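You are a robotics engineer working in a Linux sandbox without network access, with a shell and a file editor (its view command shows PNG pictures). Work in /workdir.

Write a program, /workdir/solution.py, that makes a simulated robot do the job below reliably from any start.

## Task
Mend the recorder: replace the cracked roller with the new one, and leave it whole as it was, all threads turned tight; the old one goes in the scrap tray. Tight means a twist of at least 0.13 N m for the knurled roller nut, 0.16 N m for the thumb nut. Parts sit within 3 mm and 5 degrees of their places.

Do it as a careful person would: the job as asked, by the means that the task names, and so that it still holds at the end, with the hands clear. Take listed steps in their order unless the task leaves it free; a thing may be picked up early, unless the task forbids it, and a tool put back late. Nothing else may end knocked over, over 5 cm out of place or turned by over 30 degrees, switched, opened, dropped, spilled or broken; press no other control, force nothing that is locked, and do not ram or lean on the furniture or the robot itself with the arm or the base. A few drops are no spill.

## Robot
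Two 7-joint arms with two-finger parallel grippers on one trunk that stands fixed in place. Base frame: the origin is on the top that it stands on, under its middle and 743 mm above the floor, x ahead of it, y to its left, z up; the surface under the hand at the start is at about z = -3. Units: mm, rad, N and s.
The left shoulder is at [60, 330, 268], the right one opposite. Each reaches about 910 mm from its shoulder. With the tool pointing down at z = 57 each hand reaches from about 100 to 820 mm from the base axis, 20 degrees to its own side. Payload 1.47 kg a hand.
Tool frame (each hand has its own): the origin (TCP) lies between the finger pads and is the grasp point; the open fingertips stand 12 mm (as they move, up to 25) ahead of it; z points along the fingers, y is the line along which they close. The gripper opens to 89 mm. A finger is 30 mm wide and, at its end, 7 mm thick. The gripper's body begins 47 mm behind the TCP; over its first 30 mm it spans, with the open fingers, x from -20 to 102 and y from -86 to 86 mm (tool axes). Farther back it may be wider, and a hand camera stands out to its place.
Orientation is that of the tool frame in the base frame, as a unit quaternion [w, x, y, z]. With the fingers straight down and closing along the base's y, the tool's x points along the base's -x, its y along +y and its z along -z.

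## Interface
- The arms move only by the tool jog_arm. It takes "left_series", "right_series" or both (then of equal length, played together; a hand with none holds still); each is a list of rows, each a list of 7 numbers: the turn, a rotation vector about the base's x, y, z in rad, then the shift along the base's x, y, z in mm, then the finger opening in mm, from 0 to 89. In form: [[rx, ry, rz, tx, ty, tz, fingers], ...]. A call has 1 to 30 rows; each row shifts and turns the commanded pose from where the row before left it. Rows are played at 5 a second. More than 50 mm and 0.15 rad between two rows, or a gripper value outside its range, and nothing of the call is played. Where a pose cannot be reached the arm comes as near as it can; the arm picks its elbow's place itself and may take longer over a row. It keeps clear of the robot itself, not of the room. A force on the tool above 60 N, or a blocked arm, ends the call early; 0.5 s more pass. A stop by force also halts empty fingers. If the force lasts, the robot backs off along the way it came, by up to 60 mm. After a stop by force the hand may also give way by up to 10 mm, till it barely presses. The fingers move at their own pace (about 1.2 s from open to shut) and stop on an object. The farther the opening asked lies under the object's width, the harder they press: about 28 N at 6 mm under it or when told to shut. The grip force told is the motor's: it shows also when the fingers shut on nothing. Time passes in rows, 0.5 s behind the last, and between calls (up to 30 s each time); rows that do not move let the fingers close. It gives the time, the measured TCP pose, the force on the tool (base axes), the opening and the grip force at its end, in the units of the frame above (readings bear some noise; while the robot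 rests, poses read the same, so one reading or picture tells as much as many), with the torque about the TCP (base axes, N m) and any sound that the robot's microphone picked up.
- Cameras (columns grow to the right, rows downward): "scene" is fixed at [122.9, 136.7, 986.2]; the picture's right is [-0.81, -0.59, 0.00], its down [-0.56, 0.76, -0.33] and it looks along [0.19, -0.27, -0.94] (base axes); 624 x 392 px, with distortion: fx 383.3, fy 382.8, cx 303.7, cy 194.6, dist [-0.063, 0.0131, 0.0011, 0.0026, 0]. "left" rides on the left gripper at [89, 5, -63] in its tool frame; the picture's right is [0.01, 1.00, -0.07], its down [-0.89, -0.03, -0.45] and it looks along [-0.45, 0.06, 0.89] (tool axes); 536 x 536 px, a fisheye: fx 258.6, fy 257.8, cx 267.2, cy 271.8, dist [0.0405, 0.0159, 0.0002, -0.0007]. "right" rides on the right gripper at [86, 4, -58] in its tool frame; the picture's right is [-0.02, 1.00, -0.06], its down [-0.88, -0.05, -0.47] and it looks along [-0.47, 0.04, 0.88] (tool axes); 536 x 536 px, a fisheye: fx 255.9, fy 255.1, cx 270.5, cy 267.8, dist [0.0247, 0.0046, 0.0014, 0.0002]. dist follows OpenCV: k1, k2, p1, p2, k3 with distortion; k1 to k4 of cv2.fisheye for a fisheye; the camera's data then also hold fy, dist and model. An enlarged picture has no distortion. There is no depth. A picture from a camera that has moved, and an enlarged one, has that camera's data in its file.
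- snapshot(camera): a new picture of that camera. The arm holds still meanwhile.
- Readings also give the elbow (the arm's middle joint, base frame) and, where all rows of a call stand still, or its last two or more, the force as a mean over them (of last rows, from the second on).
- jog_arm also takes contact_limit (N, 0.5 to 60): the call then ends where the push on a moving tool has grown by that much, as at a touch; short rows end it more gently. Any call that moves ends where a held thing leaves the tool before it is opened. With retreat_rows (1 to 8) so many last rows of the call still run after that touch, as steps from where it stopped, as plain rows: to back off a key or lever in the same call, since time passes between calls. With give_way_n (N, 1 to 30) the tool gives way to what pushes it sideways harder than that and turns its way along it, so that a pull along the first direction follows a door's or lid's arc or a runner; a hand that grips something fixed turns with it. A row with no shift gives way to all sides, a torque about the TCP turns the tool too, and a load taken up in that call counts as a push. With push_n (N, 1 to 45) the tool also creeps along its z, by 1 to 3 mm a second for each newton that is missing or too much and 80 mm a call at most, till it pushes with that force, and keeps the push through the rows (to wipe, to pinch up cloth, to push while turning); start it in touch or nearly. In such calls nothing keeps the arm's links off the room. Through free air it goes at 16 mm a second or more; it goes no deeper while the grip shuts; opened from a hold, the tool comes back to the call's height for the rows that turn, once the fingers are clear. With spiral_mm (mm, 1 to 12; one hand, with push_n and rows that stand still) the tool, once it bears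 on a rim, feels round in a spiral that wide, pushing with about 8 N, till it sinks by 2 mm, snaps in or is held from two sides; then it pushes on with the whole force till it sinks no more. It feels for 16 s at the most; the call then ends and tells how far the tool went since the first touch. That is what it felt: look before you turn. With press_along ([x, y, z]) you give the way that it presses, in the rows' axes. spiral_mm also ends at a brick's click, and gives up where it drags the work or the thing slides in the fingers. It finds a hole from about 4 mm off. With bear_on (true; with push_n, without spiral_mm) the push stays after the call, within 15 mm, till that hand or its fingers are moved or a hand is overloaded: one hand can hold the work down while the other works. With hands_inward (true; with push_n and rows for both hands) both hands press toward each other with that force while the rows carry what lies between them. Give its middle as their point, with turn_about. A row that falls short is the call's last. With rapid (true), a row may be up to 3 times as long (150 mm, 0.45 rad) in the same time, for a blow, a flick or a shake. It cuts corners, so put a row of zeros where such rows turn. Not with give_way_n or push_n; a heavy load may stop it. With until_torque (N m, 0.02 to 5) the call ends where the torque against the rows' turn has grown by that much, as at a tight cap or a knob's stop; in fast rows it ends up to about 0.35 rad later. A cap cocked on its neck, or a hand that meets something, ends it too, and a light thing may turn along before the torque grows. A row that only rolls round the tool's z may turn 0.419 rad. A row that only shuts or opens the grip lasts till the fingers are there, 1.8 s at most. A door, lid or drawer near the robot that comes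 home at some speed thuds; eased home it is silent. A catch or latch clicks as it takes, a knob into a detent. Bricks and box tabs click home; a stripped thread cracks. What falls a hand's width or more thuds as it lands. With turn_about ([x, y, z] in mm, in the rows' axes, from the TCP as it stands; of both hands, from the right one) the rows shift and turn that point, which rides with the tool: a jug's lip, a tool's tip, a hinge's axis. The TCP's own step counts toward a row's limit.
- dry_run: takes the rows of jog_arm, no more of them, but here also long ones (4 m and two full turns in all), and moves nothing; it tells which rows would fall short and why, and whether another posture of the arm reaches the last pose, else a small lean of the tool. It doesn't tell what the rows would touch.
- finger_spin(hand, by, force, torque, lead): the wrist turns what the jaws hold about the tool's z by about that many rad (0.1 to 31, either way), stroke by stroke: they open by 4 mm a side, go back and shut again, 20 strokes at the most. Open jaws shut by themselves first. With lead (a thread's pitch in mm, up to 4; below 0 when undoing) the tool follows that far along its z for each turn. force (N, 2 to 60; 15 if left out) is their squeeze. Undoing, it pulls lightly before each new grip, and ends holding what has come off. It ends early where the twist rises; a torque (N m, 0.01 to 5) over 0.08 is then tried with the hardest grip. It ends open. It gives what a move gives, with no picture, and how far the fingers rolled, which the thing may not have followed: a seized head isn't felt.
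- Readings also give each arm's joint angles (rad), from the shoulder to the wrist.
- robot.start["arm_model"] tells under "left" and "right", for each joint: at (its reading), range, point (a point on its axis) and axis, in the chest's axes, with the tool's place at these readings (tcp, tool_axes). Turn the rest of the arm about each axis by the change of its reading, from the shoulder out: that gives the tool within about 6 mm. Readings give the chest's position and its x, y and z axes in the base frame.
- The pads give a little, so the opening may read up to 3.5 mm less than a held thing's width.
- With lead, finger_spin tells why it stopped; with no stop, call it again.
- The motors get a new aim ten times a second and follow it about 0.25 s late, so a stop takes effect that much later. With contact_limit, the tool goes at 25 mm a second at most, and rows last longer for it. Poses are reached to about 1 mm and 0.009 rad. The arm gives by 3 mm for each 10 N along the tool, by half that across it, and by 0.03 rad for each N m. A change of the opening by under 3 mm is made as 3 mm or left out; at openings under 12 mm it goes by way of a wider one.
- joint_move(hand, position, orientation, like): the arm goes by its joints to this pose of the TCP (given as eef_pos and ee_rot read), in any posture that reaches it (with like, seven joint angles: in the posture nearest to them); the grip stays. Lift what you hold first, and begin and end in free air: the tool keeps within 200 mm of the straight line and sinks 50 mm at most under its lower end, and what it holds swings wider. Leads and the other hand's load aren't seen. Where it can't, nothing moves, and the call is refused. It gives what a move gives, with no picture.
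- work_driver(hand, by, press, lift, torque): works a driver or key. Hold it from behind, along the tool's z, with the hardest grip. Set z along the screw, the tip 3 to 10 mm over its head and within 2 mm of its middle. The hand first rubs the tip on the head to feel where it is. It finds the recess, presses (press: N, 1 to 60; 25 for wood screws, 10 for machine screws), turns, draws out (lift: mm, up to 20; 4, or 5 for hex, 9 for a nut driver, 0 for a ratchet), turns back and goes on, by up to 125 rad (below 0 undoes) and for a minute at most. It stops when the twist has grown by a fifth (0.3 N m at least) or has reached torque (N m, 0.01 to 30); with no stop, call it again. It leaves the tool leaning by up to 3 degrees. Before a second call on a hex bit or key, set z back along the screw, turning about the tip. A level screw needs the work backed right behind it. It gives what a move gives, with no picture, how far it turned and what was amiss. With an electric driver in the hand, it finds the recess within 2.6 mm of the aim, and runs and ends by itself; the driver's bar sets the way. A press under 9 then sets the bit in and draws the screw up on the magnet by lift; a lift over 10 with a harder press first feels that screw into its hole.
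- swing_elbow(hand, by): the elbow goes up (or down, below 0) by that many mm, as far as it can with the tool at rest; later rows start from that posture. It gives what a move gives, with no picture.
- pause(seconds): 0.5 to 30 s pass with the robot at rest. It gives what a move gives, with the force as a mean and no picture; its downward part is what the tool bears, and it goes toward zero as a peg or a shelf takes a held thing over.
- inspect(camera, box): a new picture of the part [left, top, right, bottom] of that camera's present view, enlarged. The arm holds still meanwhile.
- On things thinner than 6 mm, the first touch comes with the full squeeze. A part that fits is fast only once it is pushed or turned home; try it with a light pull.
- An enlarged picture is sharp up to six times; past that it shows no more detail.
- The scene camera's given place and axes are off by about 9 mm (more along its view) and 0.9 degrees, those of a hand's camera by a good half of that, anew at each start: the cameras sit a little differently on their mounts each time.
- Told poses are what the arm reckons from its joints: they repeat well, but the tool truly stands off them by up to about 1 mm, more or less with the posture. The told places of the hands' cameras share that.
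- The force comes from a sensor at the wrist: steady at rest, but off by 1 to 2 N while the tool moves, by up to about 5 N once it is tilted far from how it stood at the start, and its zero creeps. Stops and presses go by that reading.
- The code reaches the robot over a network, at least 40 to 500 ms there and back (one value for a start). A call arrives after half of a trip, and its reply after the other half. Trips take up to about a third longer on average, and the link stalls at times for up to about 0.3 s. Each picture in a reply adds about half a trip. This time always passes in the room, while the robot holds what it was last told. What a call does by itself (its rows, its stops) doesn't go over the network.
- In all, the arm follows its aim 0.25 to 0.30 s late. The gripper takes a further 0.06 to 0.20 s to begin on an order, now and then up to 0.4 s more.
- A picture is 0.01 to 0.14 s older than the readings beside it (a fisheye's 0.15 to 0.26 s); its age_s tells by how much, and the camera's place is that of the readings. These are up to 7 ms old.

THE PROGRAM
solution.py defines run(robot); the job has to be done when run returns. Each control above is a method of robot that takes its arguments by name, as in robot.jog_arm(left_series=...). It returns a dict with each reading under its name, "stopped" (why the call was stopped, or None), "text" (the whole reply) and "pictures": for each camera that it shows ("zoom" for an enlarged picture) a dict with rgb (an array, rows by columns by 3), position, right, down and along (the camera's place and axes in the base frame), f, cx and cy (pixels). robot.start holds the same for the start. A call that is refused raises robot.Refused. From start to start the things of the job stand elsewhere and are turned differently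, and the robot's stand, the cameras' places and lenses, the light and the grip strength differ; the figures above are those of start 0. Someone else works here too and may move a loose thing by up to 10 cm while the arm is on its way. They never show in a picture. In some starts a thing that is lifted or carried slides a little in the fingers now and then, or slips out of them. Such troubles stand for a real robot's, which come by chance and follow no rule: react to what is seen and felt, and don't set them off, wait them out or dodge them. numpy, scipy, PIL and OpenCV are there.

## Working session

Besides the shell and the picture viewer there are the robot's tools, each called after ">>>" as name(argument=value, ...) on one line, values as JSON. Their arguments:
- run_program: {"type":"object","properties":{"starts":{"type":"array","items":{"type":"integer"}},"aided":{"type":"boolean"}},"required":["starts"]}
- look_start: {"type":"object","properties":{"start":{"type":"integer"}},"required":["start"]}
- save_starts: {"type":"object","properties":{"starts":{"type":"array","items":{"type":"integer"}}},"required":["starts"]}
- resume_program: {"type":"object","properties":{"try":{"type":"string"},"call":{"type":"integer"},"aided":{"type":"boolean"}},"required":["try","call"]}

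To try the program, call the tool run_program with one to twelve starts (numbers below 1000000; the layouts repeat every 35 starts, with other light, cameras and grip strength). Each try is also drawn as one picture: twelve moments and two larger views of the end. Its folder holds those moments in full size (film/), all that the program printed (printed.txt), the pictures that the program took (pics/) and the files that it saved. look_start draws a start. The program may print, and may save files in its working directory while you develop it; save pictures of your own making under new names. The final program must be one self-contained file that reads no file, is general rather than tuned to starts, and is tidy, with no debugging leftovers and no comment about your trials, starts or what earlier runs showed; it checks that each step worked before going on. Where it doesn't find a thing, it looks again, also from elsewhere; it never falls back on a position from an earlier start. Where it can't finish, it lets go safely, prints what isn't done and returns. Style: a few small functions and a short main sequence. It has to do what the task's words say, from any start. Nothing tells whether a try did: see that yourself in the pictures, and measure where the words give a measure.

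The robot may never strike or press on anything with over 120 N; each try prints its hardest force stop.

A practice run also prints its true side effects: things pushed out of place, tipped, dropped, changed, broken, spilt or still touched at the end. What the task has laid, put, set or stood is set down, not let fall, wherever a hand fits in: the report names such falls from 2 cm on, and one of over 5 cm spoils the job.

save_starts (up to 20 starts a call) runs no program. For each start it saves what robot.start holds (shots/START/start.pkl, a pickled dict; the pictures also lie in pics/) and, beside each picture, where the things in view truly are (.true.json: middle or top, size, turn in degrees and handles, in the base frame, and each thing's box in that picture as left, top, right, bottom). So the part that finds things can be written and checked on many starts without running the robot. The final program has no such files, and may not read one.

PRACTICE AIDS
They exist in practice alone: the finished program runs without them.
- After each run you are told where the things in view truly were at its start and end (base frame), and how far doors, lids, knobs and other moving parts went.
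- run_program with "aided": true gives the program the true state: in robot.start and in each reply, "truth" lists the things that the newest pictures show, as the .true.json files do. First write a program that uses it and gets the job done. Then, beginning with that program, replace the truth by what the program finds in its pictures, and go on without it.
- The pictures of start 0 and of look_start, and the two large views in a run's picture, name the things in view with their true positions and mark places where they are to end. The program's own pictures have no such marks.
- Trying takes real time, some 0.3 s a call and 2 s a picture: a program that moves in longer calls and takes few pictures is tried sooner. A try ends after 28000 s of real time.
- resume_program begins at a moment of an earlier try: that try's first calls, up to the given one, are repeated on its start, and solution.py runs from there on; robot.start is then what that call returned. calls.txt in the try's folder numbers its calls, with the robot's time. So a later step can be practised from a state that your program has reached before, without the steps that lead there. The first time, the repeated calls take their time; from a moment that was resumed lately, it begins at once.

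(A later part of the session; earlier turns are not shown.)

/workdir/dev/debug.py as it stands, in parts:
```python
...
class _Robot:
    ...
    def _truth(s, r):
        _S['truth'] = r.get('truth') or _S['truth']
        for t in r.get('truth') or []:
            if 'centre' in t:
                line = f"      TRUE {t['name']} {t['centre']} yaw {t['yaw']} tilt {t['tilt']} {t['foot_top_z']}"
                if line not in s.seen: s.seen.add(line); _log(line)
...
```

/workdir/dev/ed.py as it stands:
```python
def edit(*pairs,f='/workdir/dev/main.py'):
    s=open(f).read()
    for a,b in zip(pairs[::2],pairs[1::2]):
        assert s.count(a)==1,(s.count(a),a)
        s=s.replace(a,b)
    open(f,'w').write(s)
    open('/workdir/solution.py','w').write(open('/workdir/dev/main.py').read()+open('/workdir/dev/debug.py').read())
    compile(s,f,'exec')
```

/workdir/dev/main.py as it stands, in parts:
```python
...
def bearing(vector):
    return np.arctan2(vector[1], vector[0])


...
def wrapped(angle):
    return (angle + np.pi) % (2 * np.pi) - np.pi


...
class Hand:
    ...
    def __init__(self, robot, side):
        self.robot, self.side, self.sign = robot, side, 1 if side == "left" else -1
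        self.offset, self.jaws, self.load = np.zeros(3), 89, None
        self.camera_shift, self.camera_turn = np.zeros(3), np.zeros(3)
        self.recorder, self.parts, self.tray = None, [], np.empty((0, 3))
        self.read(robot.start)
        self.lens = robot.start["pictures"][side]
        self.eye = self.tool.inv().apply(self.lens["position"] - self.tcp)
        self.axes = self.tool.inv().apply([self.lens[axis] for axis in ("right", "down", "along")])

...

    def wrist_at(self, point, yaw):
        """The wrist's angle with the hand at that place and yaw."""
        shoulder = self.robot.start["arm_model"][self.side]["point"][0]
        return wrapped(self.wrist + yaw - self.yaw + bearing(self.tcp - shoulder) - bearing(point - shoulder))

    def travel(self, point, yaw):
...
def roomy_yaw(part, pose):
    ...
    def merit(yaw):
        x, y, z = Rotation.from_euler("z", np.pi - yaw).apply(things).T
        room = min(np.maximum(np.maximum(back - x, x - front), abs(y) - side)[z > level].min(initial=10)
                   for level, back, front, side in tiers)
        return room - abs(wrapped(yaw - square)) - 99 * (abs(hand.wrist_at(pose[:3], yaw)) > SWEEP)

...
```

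>>> run_program(starts=[0,3,8], aided=true)

```text
start 0: the program crashed; ended at 42 s after 25 calls; force stops 0; side effects: none; picture: runs/016_start0/film.png
truly, at the start (base frame, mm): new roller middle [386.0, -210.0, 17.0], turned -66.0 degrees; head cover middle [311.0, 34.0, 110.0], turned -92.0 degrees; thumb nut middle [314.0, 107.0, 131.0], turned -92.0 degrees; thumb nut middle [308.0, -38.0, 131.0], turned -92.0 degrees; scrap tray top [435.0, -278.0, 12.0], turned 72.0 degrees; scrap tray middle [435.0, -278.0, 19.0], turned 72.0 degrees; recorder middle [364.0, 32.0, 70.0], turned -92.0 degrees; leaflet middle [622.0, -229.0, 130.0], turned -92.0 degrees; recorder work board middle [368.0, 32.0, 3.0], turned -92.0 degrees
truly, at the end (base frame, mm): new roller middle [386.0, -210.0, 17.0], turned -66.0 degrees; head cover middle [311.0, 34.0, 110.0], turned -92.0 degrees; thumb nut middle [314.0, 107.0, 131.0], turned -92.0 degrees; thumb nut middle [308.0, -38.0, 131.0], turned -92.0 degrees; scrap tray top [435.0, -278.0, 12.0], turned 72.0 degrees; recorder middle [364.0, 32.0, 70.0], turned -92.0 degrees; recorder work board middle [368.0, 32.0, 3.0], turned -92.0 degrees; scrap tray middle [435.0, -278.0, 19.0], turned 72.0 degrees; snare drum second tension screw middle [363.0, 595.0, -39.0], turned to -0.0 degrees (shut 0.0, open 360.0); leaflet middle [622.0, -229.0, 130.0], turned -92.0 degrees
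truly, parts that move: snare drum second tension screw turns from 0 (shut) to 360 (open) degrees: -0 at the start, -0 to -0 on the way, -0 at the end
calls 25 t 41.4 real 60
Traceback (most recent call last):
  File "solution.py", line 721, in run
    try: _run(_Robot(robot))
         ~~~~^^^^^^^^^^^^^^^
  File "solution.py", line 656, in run
    mend(*hands)
    ~~~~^^^^^^^^
  File "solution.py", line 633, in mend
    calibrate(right, left.recorder)
    ~~~~~~~~~^^^^^^^^^^^^^^^^^^^^^^
  File "solution.py", line 713, in calibrate
    _calibrate(hand, *a); _S['k'] = hand.recorder.scale
    ~~~~~~~~~~^^^^^^^^^^
  File "solution.py", line 347, in calibrate
    plan = hand.look(nut, 48)
  File "solution.py", line 273, in look
    picture = self.robot.inspect(camera=self.side, box=box)["pictures"]["zoom"]
              ~~~~~~~~~~~~~~~~~~^^^^^^^^^^^^^^^^^^^^^^^^^^^
  File "solution.py", line 688, in _call
    if name == 'inspect': _log(_S['n'], _where(), k['box'], r['pictures']['zoom']['rgb'].shape[:2]); s._truth(r); return r
                                                                                                     ~~~~~~~~^^^
  File "solution.py", line 683, in _truth
    line = f"      TRUE {t['name']} {t['centre']} yaw {t['yaw']} tilt {t['tilt']} {t['foot_top_z']}"
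                                                       ~^^^^^^^
KeyError: 'yaw'

start 3: the program crashed; ended at 10 s after 4 calls; force stops 0; side effects: none; picture: runs/016_start3/film.png
truly, at the start (base frame, mm): new roller middle [436.0, -57.0, 15.0], turned -4.0 degrees; head cover middle [295.0, 141.0, 111.0], turned -79.0 degrees; thumb nut middle [281.0, 213.0, 131.0], turned -79.0 degrees; thumb nut middle [309.0, 68.0, 131.0], turned -79.0 degrees; scrap tray top [508.0, -127.0, 10.0], turned 111.0 degrees; recorder middle [347.0, 150.0, 70.0], turned -79.0 degrees; recorder work board middle [352.0, 151.0, 1.0], turned -79.0 degrees; scrap tray middle [508.0, -127.0, 17.0], turned 111.0 degrees; leaflet middle [658.0, -45.0, 128.0], turned -79.0 degrees
truly, at the end (base frame, mm): new roller middle [436.0, -57.0, 15.0], turned -4.0 degrees; head cover middle [295.0, 141.0, 111.0], turned -79.0 degrees; thumb nut middle [281.0, 213.0, 131.0], turned -79.0 degrees; thumb nut middle [309.0, 68.0, 131.0], turned -79.0 degrees; scrap tray top [508.0, -127.0, 10.0], turned 111.0 degrees; recorder middle [347.0, 150.0, 70.0], turned -79.0 degrees; recorder work board middle [352.0, 151.0, 1.0], turned -79.0 degrees; scrap tray middle [508.0, -127.0, 17.0], turned 111.0 degrees; leaflet middle [658.0, -45.0, 128.0], turned -79.0 degrees
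The recorder is not mended: the right hand did not get to [ 360 -400  330].
calls 4 t 9.7 real 9
Traceback (most recent call last):
  File "solution.py", line 721, in run
    try: _run(_Robot(robot))
         ~~~~^^^^^^^^^^^^^^^
  File "solution.py", line 661, in run
    hand.withdraw()
    ~~~~~~~~~~~~~^^
  File "solution.py", line 263, in withdraw
    self.travel(np.array([360, 400 * self.sign, 330]), self.sign * np.pi / 2)
    ~~~~~~~~~~~^^^^^^^^^^^^^^^^^^^^^^^^^^^^^^^^^^^^^^^^^^^^^^^^^^^^^^^^^^^^^^
  File "solution.py", line 258, in travel
    self.move(np.r_[point[:2], level], self.wrist_at(point, yaw) - self.wrist_at(point, self.yaw), rate=0.3)
    ~~~~~~~~~^^^^^^^^^^^^^^^^^^^^^^^^^^^^^^^^^^^^^^^^^^^^^^^^^^^^^^^^^^^^^^^^^^^^^^^^^^^^^^^^^^^^^^^^^^^^^^^
  File "solution.py", line 226, in move
    raise Trouble(f"the {self.side} hand did not get to {np.round(point)}")
<run_path>.Trouble: the left hand did not get to [360 400 330]

start 8: the program crashed; ended at 11 s after 4 calls; force stops 0; side effects: none; picture: runs/016_start8/film.png
truly, at the start (base frame, mm): new roller middle [422.0, -81.0, 21.0], turned -118.0 degrees; head cover middle [285.0, 125.0, 121.0], turned -78.0 degrees; thumb nut middle [269.0, 201.0, 142.0], turned -78.0 degrees; thumb nut middle [302.0, 49.0, 142.0], turned -78.0 degrees; scrap tray top [427.0, -171.0, 15.0], turned -75.0 degrees; recorder middle [340.0, 137.0, 78.0], turned -78.0 degrees; scrap tray middle [427.0, -171.0, 23.0], turned -75.0 degrees; recorder work board middle [345.0, 138.0, 5.0], turned -78.0 degrees; leaflet middle [657.0, -49.0, 132.0], turned -78.0 degrees
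truly, at the end (base frame, mm): new roller middle [422.0, -81.0, 21.0], turned -118.0 degrees; head cover middle [285.0, 125.0, 121.0], turned -78.0 degrees; thumb nut middle [269.0, 201.0, 142.0], turned -78.0 degrees; thumb nut middle [302.0, 49.0, 142.0], turned -78.0 degrees; scrap tray top [427.0, -171.0, 15.0], turned -75.0 degrees; scrap tray middle [427.0, -171.0, 23.0], turned -75.0 degrees; recorder middle [340.0, 137.0, 78.0], turned -78.0 degrees; recorder work board middle [345.0, 138.0, 5.0], turned -78.0 degrees; leaflet middle [657.0, -49.0, 132.0], turned -78.0 degrees
The recorder is not mended: the right hand did not get to [ 360 -400  330].
calls 4 t 11.2 real 11
Traceback (most recent call last):
  File "solution.py", line 721, in run
    try: _run(_Robot(robot))
         ~~~~^^^^^^^^^^^^^^^
  File "solution.py", line 661, in run
    hand.withdraw()
    ~~~~~~~~~~~~~^^
  File "solution.py", line 263, in withdraw
    self.travel(np.array([360, 400 * self.sign, 330]), self.sign * np.pi / 2)
    ~~~~~~~~~~~^^^^^^^^^^^^^^^^^^^^^^^^^^^^^^^^^^^^^^^^^^^^^^^^^^^^^^^^^^^^^^
  File "solution.py", line 258, in travel
    self.move(np.r_[point[:2], level], self.wrist_at(point, yaw) - self.wrist_at(point, self.yaw), rate=0.3)
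    ~~~~~~~~~^^^^^^^^^^^^^^^^^^^^^^^^^^^^^^^^^^^^^^^^^^^^^^^^^^^^^^^^^^^^^^^^^^^^^^^^^^^^^^^^^^^^^^^^^^^^^^^
  File "solution.py", line 226, in move
    raise Trouble(f"the {self.side} hand did not get to {np.round(point)}")
<run_path>.Trouble: the left hand did not get to [360 400 330]
```

```bash
cd /workdir; for s in 3 8 0; do grep -v TRUE runs/016_start$s/log.txt | grep -v "^  File\|^    \S\|^     " | cut -c1-330; done
```

```text
1 4.0 r withdraw>travel>move [372.7, -206.5, 371.6] tl [-4  1] j7 -3.056 op 88.8 F [-0.1, 0.2, -0.1] Mz 0.0 right hand out of reach, approached as far as the arm can: row 13 (row 13: the arm would meet the robot's body
2 5.6 r withdraw>travel>move [372.6, -206.4, 371.6] tl [-4  1] j7 -3.056 op 88.8 F [-0.2, 0.2, 0.1] Mz 0.01 right hand out of reach, approached as far as the arm can: row 1 (row 1: the arm would meet the robot's body; 
TROUBLE the right hand did not get to [ 360 -400  330]
3 8.8 l withdraw>travel>move [385.4, 289.4, 330.3] tl [-4  1] j7 -3.056 op 88.8 F [0.0, 0.1, 0.3] Mz 0.0 left hand out of reach, approached as far as the arm can: row 12 (row 12: the arm would meet the robot's body;
4 9.7 l withdraw>travel>move [385.2, 289.8, 330.7] tl [-4  1] j7 -3.056 op 88.8 F [0.0, 0.1, 0.1] Mz 0.0 left hand out of reach, approached as far as the arm can: row 1 (row 1: the arm would meet the robot's body; s
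TROUBLE the left hand did not get to [360 400 330]
Traceback (most recent call last):
<run_path>.Trouble: the left hand did not get to [360 400 330]

1 4.2 r withdraw>travel>move [373.8, -199.2, 366.0] tl [-1 -2] j7 -3.054 op 88.7 F [-0.1, 0.0, -0.1] Mz 0.01 right hand out of reach, approached as far as the arm can: row 13 (row 13: the arm would meet the robot's body
2 6.2 r withdraw>travel>move [373.8, -199.2, 366.0] tl [-3  0] j7 -3.054 op 88.7 F [0.1, 0.1, -0.1] Mz 0.01 right hand out of reach, approached as far as the arm can: row 1 (row 1: the arm would meet the robot's body; 
TROUBLE the right hand did not get to [ 360 -400  330]
3 10.0 l withdraw>travel>move [340.5, 283.9, 373.5] tl [2 1] j7 -3.065 op 88.7 F [-0.7, 0.2, -0.7] Mz 0.0 left hand out of reach, approached as far as the arm can: row 14 (row 14: the arm would meet the robot's body;
4 11.2 l withdraw>travel>move [340.1, 284.4, 373.8] tl [2 1] j7 -3.065 op 88.7 F [-0.6, 0.4, -0.8] Mz 0.0 left hand out of reach, approached as far as the arm can: row 1 (row 1: the arm would meet the robot's body; s
TROUBLE the left hand did not get to [360 400 330]
Traceback (most recent call last):
<run_path>.Trouble: the left hand did not get to [360 400 330]

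1 3.0 r withdraw>travel>move [359.4, -399.9, 329.4] tl [0 3] j7 -1.436 op 88.8 F [0.3, 0.1, 0.3] Mz 0.01
2 4.1 l survey>travel>move [349.7, 60.4, 340.2] tl [2 0] j7 -2.363 op 88.8 F [0.0, 0.1, 0.0] Mz 0.0
3 survey>spot>look [64, 0, 427, 340] (536, 536)
   fit 1 [305.42  29.68 125.  ] d [ 15.42 -30.32   0.  ] ang [-2.6  0.   0. ] score 0.69
4 12.0 l calibrate>calibrate>travel>move [305.1, 28.8, 238.2] tl [-4  4] j7 -2.29 op 88.8 F [0.0, 0.2, -0.1] Mz 0.01
5 calibrate>calibrate>look [78, 214, 217, 334] (536, 536)
   fit 2 [305.31 -45.26 138.36] d [ 3.34  0.38 -0.27] ang [135.6   0.    0. ] score 0.76
6 calibrate>calibrate>look [282, 216, 408, 334] (536, 536)
   fit 3 [313.73 107.14 138.62] d [ 4.85  2.14 -0.01] ang [-143.5    0.     0. ] score 0.75
7 15.9 l calibrate>calibrate>travel>move [305.2, 30.0, 203.5] tl [3 6] j7 -0.757 op 88.8 F [0.0, 0.1, 0.0] Mz 0.0
8 calibrate>calibrate>look [138, 80, 337, 272] (536, 536)
   fit 4 [311.47 -42.96 137.89] d [ 9.5   2.68 -0.73] ang [-110.1    0.     0. ] score 0.83
9 calibrate>calibrate>look [173, 335, 315, 418] (536, 536)
   fit 5 [319.08 113.95 136.79] d [10.2   8.95 -1.84] ang [-94.1   0.    0. ] score 0.76
10 17.8 l calibrate>calibrate>travel>rise>move [305.6, 30.5, 239.1] tl [-3 -6] j7 -0.773 op 88.8 F [-0.3, -0.1, -0.2] Mz 0.0
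11 19.6 l calibrate>calibrate>travel>move [305.6, 29.7, 238.0] tl [-4  6] j7 0.75 op 88.8 F [-0.1, 0.1, -0.2] Mz 0.01
12 calibrate>calibrate>look [282, 215, 410, 333] (536, 536)
   fit 6 [308.97 -38.65 138.82] d [7.   6.99 0.2 ] ang [36.2  0.   0. ] score 0.77
13 calibrate>calibrate>look [79, 213, 217, 333] (536, 536)
   fit 7 [316.42 113.45 139.76] d [7.54 8.44 1.14] ang [-44.6   0.    0. ] score 0.77
14 23.5 l calibrate>calibrate>travel>move [305.8, 29.8, 203.2] tl [0 0] j7 2.272 op 88.8 F [-0.3, 0.1, -0.2] Mz 0.01
15 calibrate>calibrate>look [173, 336, 315, 420] (536, 536)
   fit 8 [304.24 -41.06 139.86] d [2.28 4.58 1.24] ang [85.6  0.   0. ] score 0.78
16 calibrate>calibrate>look [136, 81, 334, 274] (536, 536)
   fit 9 [311.72 111.22 138.26] d [ 2.83  6.22 -0.36] ang [65.6  0.   0. ] score 0.81
17 26.5 l calibrate>calibrate>grip [305.8, 29.7, 203.4] tl [0 0] j7 2.269 op 0.0 F [-0.3, 0.1, -0.2] Mz 0.01
18 27.6 l calibrate>calibrate>move [306.6, -38.5, 188.3] tl [-1  1] j7 2.471 op 0.0 F [0.0, 0.3, -0.1] Mz 0.0
19 29.4 l calibrate>calibrate>touch>feel [306.9, -38.1, 166.3] tl [0 0] j7 2.489 op 0.0 F [-0.1, 0.2, 0.1] Mz 0.01
20 31.1 l calibrate>calibrate>touch>feel [306.9, -37.8, 161.6] tl [0 0] j7 2.494 op 0.0 F [-0.2, 0.1, 0.7] Mz 0.0 stopped in row 5 (left hand): the force on the tool changed by as much as was asked; the commanded pose now li
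21 31.9 l calibrate>calibrate>rise>move [306.7, -38.2, 191.9] tl [ 1 -1] j7 2.466 op 0.0 F [0.0, 0.0, 0.1] Mz 0.01
CAL left [-4.68  3.04 10.4 ] [ 0.   -0.39  0.  ] [311.01  34.     8.56  -0.05   0.     0.  ] k 0.9983
22 33.4 l withdraw>travel>rise>move [306.6, -37.3, 329.5] tl [ 0 -3] j7 2.424 op 0.0 F [0.0, -0.1, -0.3] Mz 0.0
23 38.6 l withdraw>travel>move [359.7, 399.2, 329.1] tl [ 1 -7] j7 -1.33 op 0.0 F [-0.5, 0.1, -0.2] Mz -0.01
24 41.4 r calibrate>calibrate>travel>move [310.9, 33.7, 237.4] tl [ 2 -2] j7 -2.108 op 88.8 F [0.0, -0.1, 0.4] Mz 0.01
25 calibrate>calibrate>look [87, 203, 231, 327] (536, 536)
Traceback (most recent call last):
KeyError: 'yaw'
```

```bash
cd /workdir; sed -i "s/if 'centre' in t:/if 'foot_top_z' in t and 'yaw' in t and any(w in t['name'] for w in ('roller', 'nut', 'cover', 'washer', 'tray', 'recorder')):/" dev/debug.py; python3 - <<'E'
import sys;sys.path.insert(0,'dev')
from ed import edit
edit('''    def wrist_at(self, point, yaw):
        """The wrist's angle with the hand at that place and yaw."""
        shoulder = self.robot.start["arm_model"][self.side]["point"][0]
        return wrapped(self.wrist + yaw - self.yaw + bearing(self.tcp - shoulder) - bearing(point - shoulder))
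''','''    def turn_for(self, point, yaw):
        """The turn that gives the hand that yaw at that place, and the wrist's angle there."""
        unturned = self.wrist + bearing(self.tcp - self.shoulder) - bearing(point - self.shoulder)
        wrist = wrapped(unturned + yaw - self.yaw)
        return wrist - unturned, wrist
''',
"self.wrist_at(point, yaw) - self.wrist_at(point, self.yaw), rate=0.3)","self.turn_for(point, yaw)[0])",
"abs(hand.wrist_at(pose[:3], yaw))","abs(hand.turn_for(pose[:3], yaw)[1])",
"""        self.lens = robot""","""        self.shoulder = np.array(robot.start["arm_model"][side]["point"][0])
        self.lens = robot""")
E
```

```text
(no output)
```

>>> run_program(starts=[0,3,8], aided=true)

```text
start 0: the program ran to its end; ended at 345 s after 197 calls; force stops 0; side effects: reeler cover is still touched; picture: runs/017_start0/film.png
truly, at the start (base frame, mm): new roller middle [386.0, -210.0, 17.0], turned -66.0 degrees; head cover middle [311.0, 34.0, 110.0], turned -92.0 degrees; thumb nut middle [314.0, 107.0, 131.0], turned -92.0 degrees; thumb nut middle [308.0, -38.0, 131.0], turned -92.0 degrees; scrap tray top [435.0, -278.0, 12.0], turned 72.0 degrees; scrap tray middle [435.0, -278.0, 19.0], turned 72.0 degrees; recorder middle [364.0, 32.0, 70.0], turned -92.0 degrees; leaflet middle [622.0, -229.0, 130.0], turned -92.0 degrees; recorder work board middle [368.0, 32.0, 3.0], turned -92.0 degrees
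truly, at the end (base frame, mm): new roller middle [386.0, -210.0, 17.0], turned -66.0 degrees; nylon washer middle [310.0, 4.0, 99.0], turned -92.0 degrees; head cover middle [360.0, 401.0, 314.0], turned 91.0 degrees; knurled roller nut middle [310.0, 4.0, 108.0], turned -92.0 degrees; thumb nut middle [480.0, 275.0, 15.0], turned -164.0 degrees; thumb nut middle [478.0, 238.0, 15.0], turned -18.0 degrees; cracked roller middle [310.0, 4.0, 88.0], turned -92.0 degrees; scrap tray top [435.0, -278.0, 12.0], turned 72.0 degrees; scrap tray middle [435.0, -278.0, 19.0], turned 72.0 degrees; leaflet middle [622.0, -229.0, 130.0], turned -92.0 degrees; snare drum second tension screw middle [363.0, 595.0, -39.0], turned to -0.0 degrees (shut 0.0, open 360.0)
truly, parts that move: snare drum second tension screw turns from 0 (shut) to 360 (open) degrees: -0 at the start, -0 to -0 on the way, -0 at the end; snare drum third tension screw turns from 0 (shut) to 360 (open) degrees: -0 at the start, -0 to -0 on the way, -0 at the end
Trying again: the fingers missed the head cover.
Trying again: the fingers missed the head cover.
Trying again: the fingers missed the head cover.
Trying again: the fingers missed the head cover.
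The recorder is not mended: the fingers missed the head cover.
calls 197 t 344.7 real 692

start 3: the program ran to its end; ended at 517 s after 321 calls; force stops 0; side effects: none; picture: runs/017_start3/film.png
truly, at the start (base frame, mm): new roller middle [436.0, -57.0, 15.0], turned -4.0 degrees; head cover middle [295.0, 141.0, 111.0], turned -79.0 degrees; thumb nut middle [281.0, 213.0, 131.0], turned -79.0 degrees; thumb nut middle [309.0, 68.0, 131.0], turned -79.0 degrees; scrap tray top [508.0, -127.0, 10.0], turned 111.0 degrees; recorder middle [347.0, 150.0, 70.0], turned -79.0 degrees; recorder work board middle [352.0, 151.0, 1.0], turned -79.0 degrees; scrap tray middle [508.0, -127.0, 17.0], turned 111.0 degrees; leaflet middle [658.0, -45.0, 128.0], turned -79.0 degrees
truly, at the end (base frame, mm): new roller middle [436.0, -57.0, 15.0], turned -4.0 degrees; nylon washer middle [392.0, 503.0, 9.0], turned -79.0 degrees; head cover middle [329.0, 431.0, 20.0], turned -80.0 degrees; knurled roller nut middle [399.0, 463.0, 12.0], turned -152.0 degrees; thumb nut middle [407.0, 423.0, 13.0], turned 25.0 degrees; thumb nut middle [415.0, 385.0, 13.0], turned -153.0 degrees; cracked roller middle [509.0, -126.0, 19.0], turned 11.0 degrees; scrap tray top [508.0, -127.0, 10.0], turned 111.0 degrees; recorder middle [347.0, 152.0, 70.0], turned -79.0 degrees; recorder work board middle [352.0, 152.0, 1.0], turned -79.0 degrees
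truly, parts that move: snare drum third tension screw turns from 0 (shut) to 360 (open) degrees: 0 at the start, 0 to 0 on the way, 0 at the end; snare drum second tension screw turns from 0 (shut) to 360 (open) degrees: 0 at the start, 0 to 0 on the way, 0 at the end; snare drum fourth tension screw turns from 0 (shut) to 360 (open) degrees: 0 at the start, 0 to 0 on the way, 0 at the end; music stand desk turns from 0 (shut) to 55 (open) degrees: 0 at the start, 0 to 0 on the way, 0 at the end
Trying again: the pin for the new roller was not found.
Trying again: the pin for the new roller was not found.
Trying again: the pin for the new roller was not found.
Trying again: the pin for the new roller was not found.
The recorder is not mended: the pin for the new roller was not found.
calls 321 t 516.6 real 1030

start 8: the program ran to its end; ended at 1318 s after 619 calls; force stops 0; side effects: none; picture: runs/017_start8/film.png
truly, at the start (base frame, mm): new roller middle [422.0, -81.0, 21.0], turned -118.0 degrees; head cover middle [285.0, 125.0, 121.0], turned -78.0 degrees; thumb nut middle [269.0, 201.0, 142.0], turned -78.0 degrees; thumb nut middle [302.0, 49.0, 142.0], turned -78.0 degrees; scrap tray top [427.0, -171.0, 15.0], turned -75.0 degrees; recorder middle [340.0, 137.0, 78.0], turned -78.0 degrees; scrap tray middle [427.0, -171.0, 23.0], turned -75.0 degrees; recorder work board middle [345.0, 138.0, 5.0], turned -78.0 degrees; leaflet middle [657.0, -49.0, 132.0], turned -78.0 degrees
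truly, at the end (base frame, mm): new roller middle [293.0, 95.0, 97.0], turned 72.0 degrees; head cover middle [286.0, 127.0, 121.0], turned -78.0 degrees; thumb nut middle [270.0, 203.0, 142.0], turned -114.0 degrees; thumb nut middle [303.0, 51.0, 142.0], turned 170.0 degrees; cracked roller middle [429.0, -172.0, 25.0], turned 2.0 degrees; scrap tray top [428.0, -171.0, 15.0], turned -75.0 degrees; recorder middle [341.0, 139.0, 78.0], turned -78.0 degrees; scrap tray middle [428.0, -171.0, 23.0], turned -75.0 degrees; recorder work board middle [345.0, 139.0, 5.0], turned -78.0 degrees
truly, parts that move: snare drum third tension screw turns from 0 (shut) to 360 (open) degrees: -0 at the start, -0 to -0 on the way, -0 at the end; snare drum second tension screw turns from 0 (shut) to 360 (open) degrees: -0 at the start, -0 to -0 on the way, -0 at the end; snare drum fourth tension screw turns from 0 (shut) to 360 (open) degrees: -0 at the start, -0 to -0 on the way, -0 at the end; snare drum first tension screw turns from 0 (shut) to 360 (open) degrees: -0 at the start, -0 to -0 on the way, -0 at the end
Trying again: the roller nut has shifted in the fingers.
The roller nut is tight at 0.20 N m.
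Trying again: the head cover has shifted in the fingers.
The left thumb nut is tight at 0.25 N m.
The right thumb nut is tight at 0.26 N m.
The recorder is mended.
calls 619 t 1317.8 real 2565
```

```bash
cd /workdir; grep "=====" runs/017_start8/log.txt | cut -c1-70; grep -h "pick_up>grasp\|unscrew>regrip>grasp" runs/017_start{0,3,8}/log.txt | awk '{for(i=1;i<=NF;i++) if($i=="op") printf "%s ", $(i+1)}'; echo; grep -h CAL runs/017*/log.txt; awk '/===== take_off right thumb/,/===== take_off left/' runs/017_start8/log.txt | sed 's/take_off>//; s/pick_up>//' | cut -c1-150 | sed 's/stopped in.*/STOP/'
```

```text
===== take_off right thumb nut call 42 t 84.6 seat [302.22  48.38 149.
===== take_off left thumb nut call 90 t 194.3 seat [268.67 201.84 149.
===== take_off head cover call 142 t 313.8 seat [285.45 125.11 135.25 
===== take_off roller nut call 162 t 350.7 seat [292.41  93.25 123.77 
===== take_off washer call 215 t 477.7 seat [292.41  93.25 111.74   0.
===== scrap cracked roller call 237 t 523.6 seat [292.21  93.85 106.85
===== put_on new roller call 263 t 570.0 seat [292.21  93.85 106.85   
===== put_on washer call 300 t 646.8 seat [292.41  93.25 111.74   0.22
===== put_on roller nut call 327 t 694.0 seat [292.41  93.25 123.77   
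===== put_on head cover call 428 t 907.1 seat [285.45 125.11 135.25   
===== put_on left thumb nut call 491 t 1039.6 seat [268.67 201.84 149.
===== put_on right thumb nut call 554 t 1169.9 seat [302.22  48.38 149
22.8 23.2 23.2 23.2 23.2 22.8 22.8 22.8 22.8 22.8 23.2 22.8 22.8 23.2 22.8 22.8 54.5 54.7 54.5 54.5 54.7 23.2 23.2 23.2 23.2 23.2 23.2 23.2 23.5 23.2 23.5 23.2 23.5 23.2 23.5 23.2 55.7 19.3 19.3 19.3 19.3 19.3 19.3 19.3 27.7 32.8 24.3 24.9 24.3 24.9 24.3 24.9 24.3 24.3 24.9 24.3 24.3 24.9 24.3 24.9 23.9 58.3 20.3 20.3 19.9 20.3 20.3 20.3 20.3 19.9 29.3 34.4 34.4 29.3 19.9 19.9 58.3 58.3 23.9 24.3 
CAL left [-6.09  2.73 13.33] [-0.07 -0.55  0.06] [310.92  33.77  11.53  -0.05   0.     0.  ] k 0.9768
CAL right [-3.61  0.99 -0.46] [ 0.42  0.45 -0.07] [311.02  33.53   7.95  -0.05   0.     0.  ] k 0.9907
CAL left [ 8.26  0.85 -7.01] [ 0.85  0.1  -0.05] [294.74 140.41   7.42   0.18   0.     0.  ] k 1.0125
CAL right [ 4.03 -2.3  -2.31] [ 0.51  0.03 -0.05] [294.32 140.03   5.88   0.18   0.     0.  ] k 1.0160
CAL left [-2.86 -0.52 -0.87] [-0.03 -0.04  0.09] [285.45 125.11   9.69   0.22   0.     0.  ] k 1.0833
CAL right [5.02 1.81 0.54] [-0.41 -0.24 -0.23] [285.13 125.19  11.63   0.22   0.     0.  ] k 1.0675
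===== take_off right thumb nut call 42 t 84.6 seat [302.22  48.38 149.44   0.22   0.     0.  ]
43 88.2 l locate>look_closely>hover>travel>move [302.8, 49.3, 203.2] tl [-3  0] j7 -0.56 op 34.0 F [-0.7, 0.0, 0.0] Mz 0.0
44 89.4 l locate>look_closely>hover>travel>move [302.2, 47.9, 195.6] tl [ 4 -1] j7 -0.553 op 34.0 F [-1.1, -0.3, -0.2] Mz 0.01
45 locate>look_closely>spot>look [209, 266, 331, 364] (536, 536)
   fit 18 [302.05  49.48 149.44] d [-0.17  1.11  0.  ] ang [-80.2   0.    0. ] score 0.79
46 92.3 l move [301.6, 48.9, 179.3] tl [-3  0] j7 -0.557 op 34.0 F [-1.0, 0.2, 0.0] Mz 0.0
47 93.8 l settle>move [301.9, 48.8, 168.2] tl [-1 -2] j7 -0.555 op 34.0 F [-0.9, -0.1, 0.4] Mz 0.01
48 95.1 l settle>move [302.1, 50.0, 164.7] tl [-1  8] j7 -0.546 op 34.0 F [-1.3, 0.4, -0.3] Mz 0.0
49 96.3 l settle>move [302.1, 50.2, 162.4] tl [ 6 -2] j7 -0.552 op 34.0 F [-0.7, 0.5, -0.3] Mz 0.0
50 97.5 l unscrew>regrip>release>grip [302.2, 50.2, 162.5] tl [ 6 -2] j7 -0.552 op 34.0 F [-0.6, 0.5, -0.5] Mz 0.0
51 99.7 l unscrew>regrip>move [302.0, 48.9, 163.0] tl [2 6] j7 -2.787 op 34.0 F [-0.7, 0.7, 0.0] Mz 0.01
52 101.5 l unscrew>regrip>grasp>grip [302.2, 48.9, 163.1] tl [3 5] j7 -2.784 op 24.3 F [-0.9, 0.8, 0.4] Mz 0.05
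53 105.6 l unscrew>stroke>move [302.4, 49.2, 163.9] tl [-4  1] j7 2.655 op 24.3 F [-0.1, -0.3, -0.4] Mz 0.01
54 107.0 l unscrew>regrip>release>grip [302.3, 49.1, 164.9] tl [-4  1] j7 2.653 op 34.4 F [-0.8, 0.4, 0.0] Mz 0.0
55 110.8 l unscrew>regrip>move [301.3, 48.9, 163.0] tl [ 4 -1] j7 -2.66 op 34.4 F [-0.7, 0.0, 0.0] Mz 0.0
56 112.4 l unscrew>regrip>grasp>grip [302.5, 49.0, 163.3] tl [ 4 -1] j7 -2.656 op 24.9 F [-0.2, 1.6, 0.5] Mz 0.01
57 116.2 l unscrew>stroke>move [302.4, 48.8, 164.3] tl [1 2] j7 2.658 op 24.9 F [0.9, -0.9, -1.4] Mz 0.01
58 117.6 l unscrew>regrip>release>grip [302.2, 48.9, 165.1] tl [1 2] j7 2.655 op 34.8 F [-0.5, 0.3, 0.1] Mz 0.0
59 121.5 l unscrew>regrip>move [301.9, 49.0, 164.2] tl [-2  2] j7 -2.662 op 34.8 F [-0.5, 0.0, -0.1] Mz 0.0
60 123.3 l unscrew>regrip>grasp>grip [302.1, 49.0, 164.4] tl [0 2] j7 -2.66 op 24.3 F [0.0, 0.8, 0.8] Mz 0.0
61 127.1 l unscrew>stroke>move [302.5, 49.4, 165.2] tl [-4  0] j7 2.66 op 24.3 F [-0.7, -0.1, -0.1] Mz 0.02
62 128.5 l unscrew>regrip>release>grip [302.2, 49.0, 166.4] tl [-3 -1] j7 2.656 op 34.4 F [-0.7, 0.0, 0.0] Mz 0.01
63 132.3 l unscrew>regrip>move [302.0, 49.4, 164.7] tl [ 1 -4] j7 -2.653 op 34.4 F [-0.7, 0.0, 0.2] Mz 0.0
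64 133.9 l unscrew>regrip>grasp>grip [301.9, 49.3, 164.6] tl [ 2 -2] j7 -2.653 op 24.9 F [-1.0, -0.1, -0.2] Mz 0.0
65 137.7 l unscrew>stroke>move [302.4, 49.3, 165.5] tl [-2  4] j7 2.667 op 24.9 F [0.0, -0.3, -2.3] Mz 0.0
66 139.4 l unscrew>regrip>release>grip [302.1, 49.3, 166.5] tl [-2  4] j7 2.663 op 34.8 F [-0.9, 0.7, -0.3] Mz 0.01
67 143.2 l unscrew>regrip>move [301.7, 49.7, 166.3] tl [2 2] j7 -2.66 op 34.8 F [-0.4, 0.9, 0.0] Mz 0.0
68 145.1 l unscrew>regrip>grasp>grip [301.5, 49.4, 166.2] tl [2 2] j7 -2.656 op 24.3 F [-1.0, -0.8, 0.2] Mz -0.01
69 149.0 l unscrew>stroke>move [302.0, 49.7, 166.9] tl [0 0] j7 2.653 op 24.3 F [0.6, 0.2, -1.0] Mz -0.01
70 150.6 l unscrew>regrip>release>grip [302.3, 49.2, 167.3] tl [0 0] j7 2.653 op 34.4 F [-0.7, 0.3, 0.4] Mz 0.0
71 154.5 l unscrew>regrip>move [301.7, 49.3, 167.2] tl [ 0 -2] j7 -2.66 op 34.4 F [-0.8, 0.1, -0.4] Mz 0.0
72 156.1 l unscrew>regrip>grasp>grip [301.8, 49.5, 167.2] tl [-2 -2] j7 -2.658 op 24.9 F [-1.1, 0.1, -0.2] Mz 0.01
73 159.9 l unscrew>stroke>move [302.1, 49.6, 168.0] tl [-1  3] j7 2.656 op 24.9 F [-0.5, -0.7, -0.1] Mz 0.02
74 161.4 l unscrew>feel [302.1, 49.6, 168.0] tl [-2  1] j7 2.655 op 24.9 F [-1.0, 0.7, -0.4] Mz 0.01 STOP
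75 162.8 l unscrew>regrip>release>grip [302.1, 49.6, 168.0] tl [-2  1] j7 2.655 op 34.0 F [-0.4, 0.0, -0.2] Mz 0.01
76 166.6 l unscrew>regrip>move [301.8, 49.0, 168.2] tl [4 1] j7 -2.653 op 34.0 F [-0.6, 0.3, -0.5] Mz 0.01
77 168.4 l unscrew>regrip>grasp>grip [302.1, 49.1, 168.4] tl [4 1] j7 -2.649 op 24.3 F [-0.3, 0.8, -0.1] Mz 0.0
78 172.2 l unscrew>stroke>move [302.2, 49.6, 169.5] tl [-3 -1] j7 2.644 op 24.3 F [-0.8, 0.5, -0.8] Mz 0.0
79 174.4 l unscrew>feel [302.1, 49.6, 175.5] tl [-3 -1] j7 2.637 op 24.3 F [-0.9, 0.4, -0.7] Mz 0.01
80 175.8 l feel [302.0, 49.4, 179.4] tl [-3 -1] j7 2.635 op 24.3 F [-1.4, 0.1, -0.5] Mz 0.01
81 177.0 l set_down>hover>travel>rise>move [301.7, 50.2, 203.1] tl [-3 -1] j7 2.625 op 24.3 F [-0.6, 0.2, -0.8] Mz 0.01
82 180.5 l set_down>hover>travel>move [404.8, 387.8, 203.0] tl [4 2] j7 1.649 op 24.3 F [-0.7, 0.3, -0.2] Mz 0.01
83 182.8 l set_down>hover>travel>move [405.2, 390.4, 70.8] tl [-1 -4] j7 1.618 op 24.3 F [-1.1, -0.1, -0.5] Mz 0.01
84 185.4 l set_down>touch>feel [406.1, 390.4, 41.2] tl [-1 -4] j7 1.606 op 24.3 F [-0.6, -0.1, -0.2] Mz 0.01
85 187.1 l set_down>touch>feel [406.1, 390.6, 39.7] tl [-1 -4] j7 1.604 op 24.3 F [-0.9, 0.0, 0.5] Mz 0.01 STOP
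86 188.7 l set_down>release>grip [406.2, 390.6, 39.6] tl [-1 -4] j7 1.604 op 34.4 F [-1.0, 0.0, 0.2] Mz 0.01
87 191.3 l locate>look_closely>hover>travel>rise>move [405.5, 390.1, 201.9] tl [-1  6] j7 1.642 op 34.4 F [-0.8, 0.0, 0.2] Mz 0.01
88 192.6 l locate>look_closely>hover>travel>move [406.9, 390.8, 202.9] tl [-3 -3] j7 1.625 op 34.4 F [-0.6, 0.6, 0.2] Mz 0.01
89 194.3 l locate>look_closely>hover>travel>move [405.3, 390.5, 73.1] tl [3 0] j7 1.616 op 34.4 F [-0.4, 0.4, 0.6] Mz 0.01
90 locate>look_closely>spot>look [210, 265, 332, 362] (536, 536)
      TRUE thumb nut [406.0, 391.0, 18.0] yaw -33.0 tilt 0 [11.0, 25.0]
   fit 19 [405.92 391.22  26.31] d [-0.17  0.68  0.  ] ang [100.6   0.    0. ] score 0.77
===== take_off left thumb nut call 90 t 194.3 seat [268.67 201.84 149.44   0.22   0.     0.  ]
```

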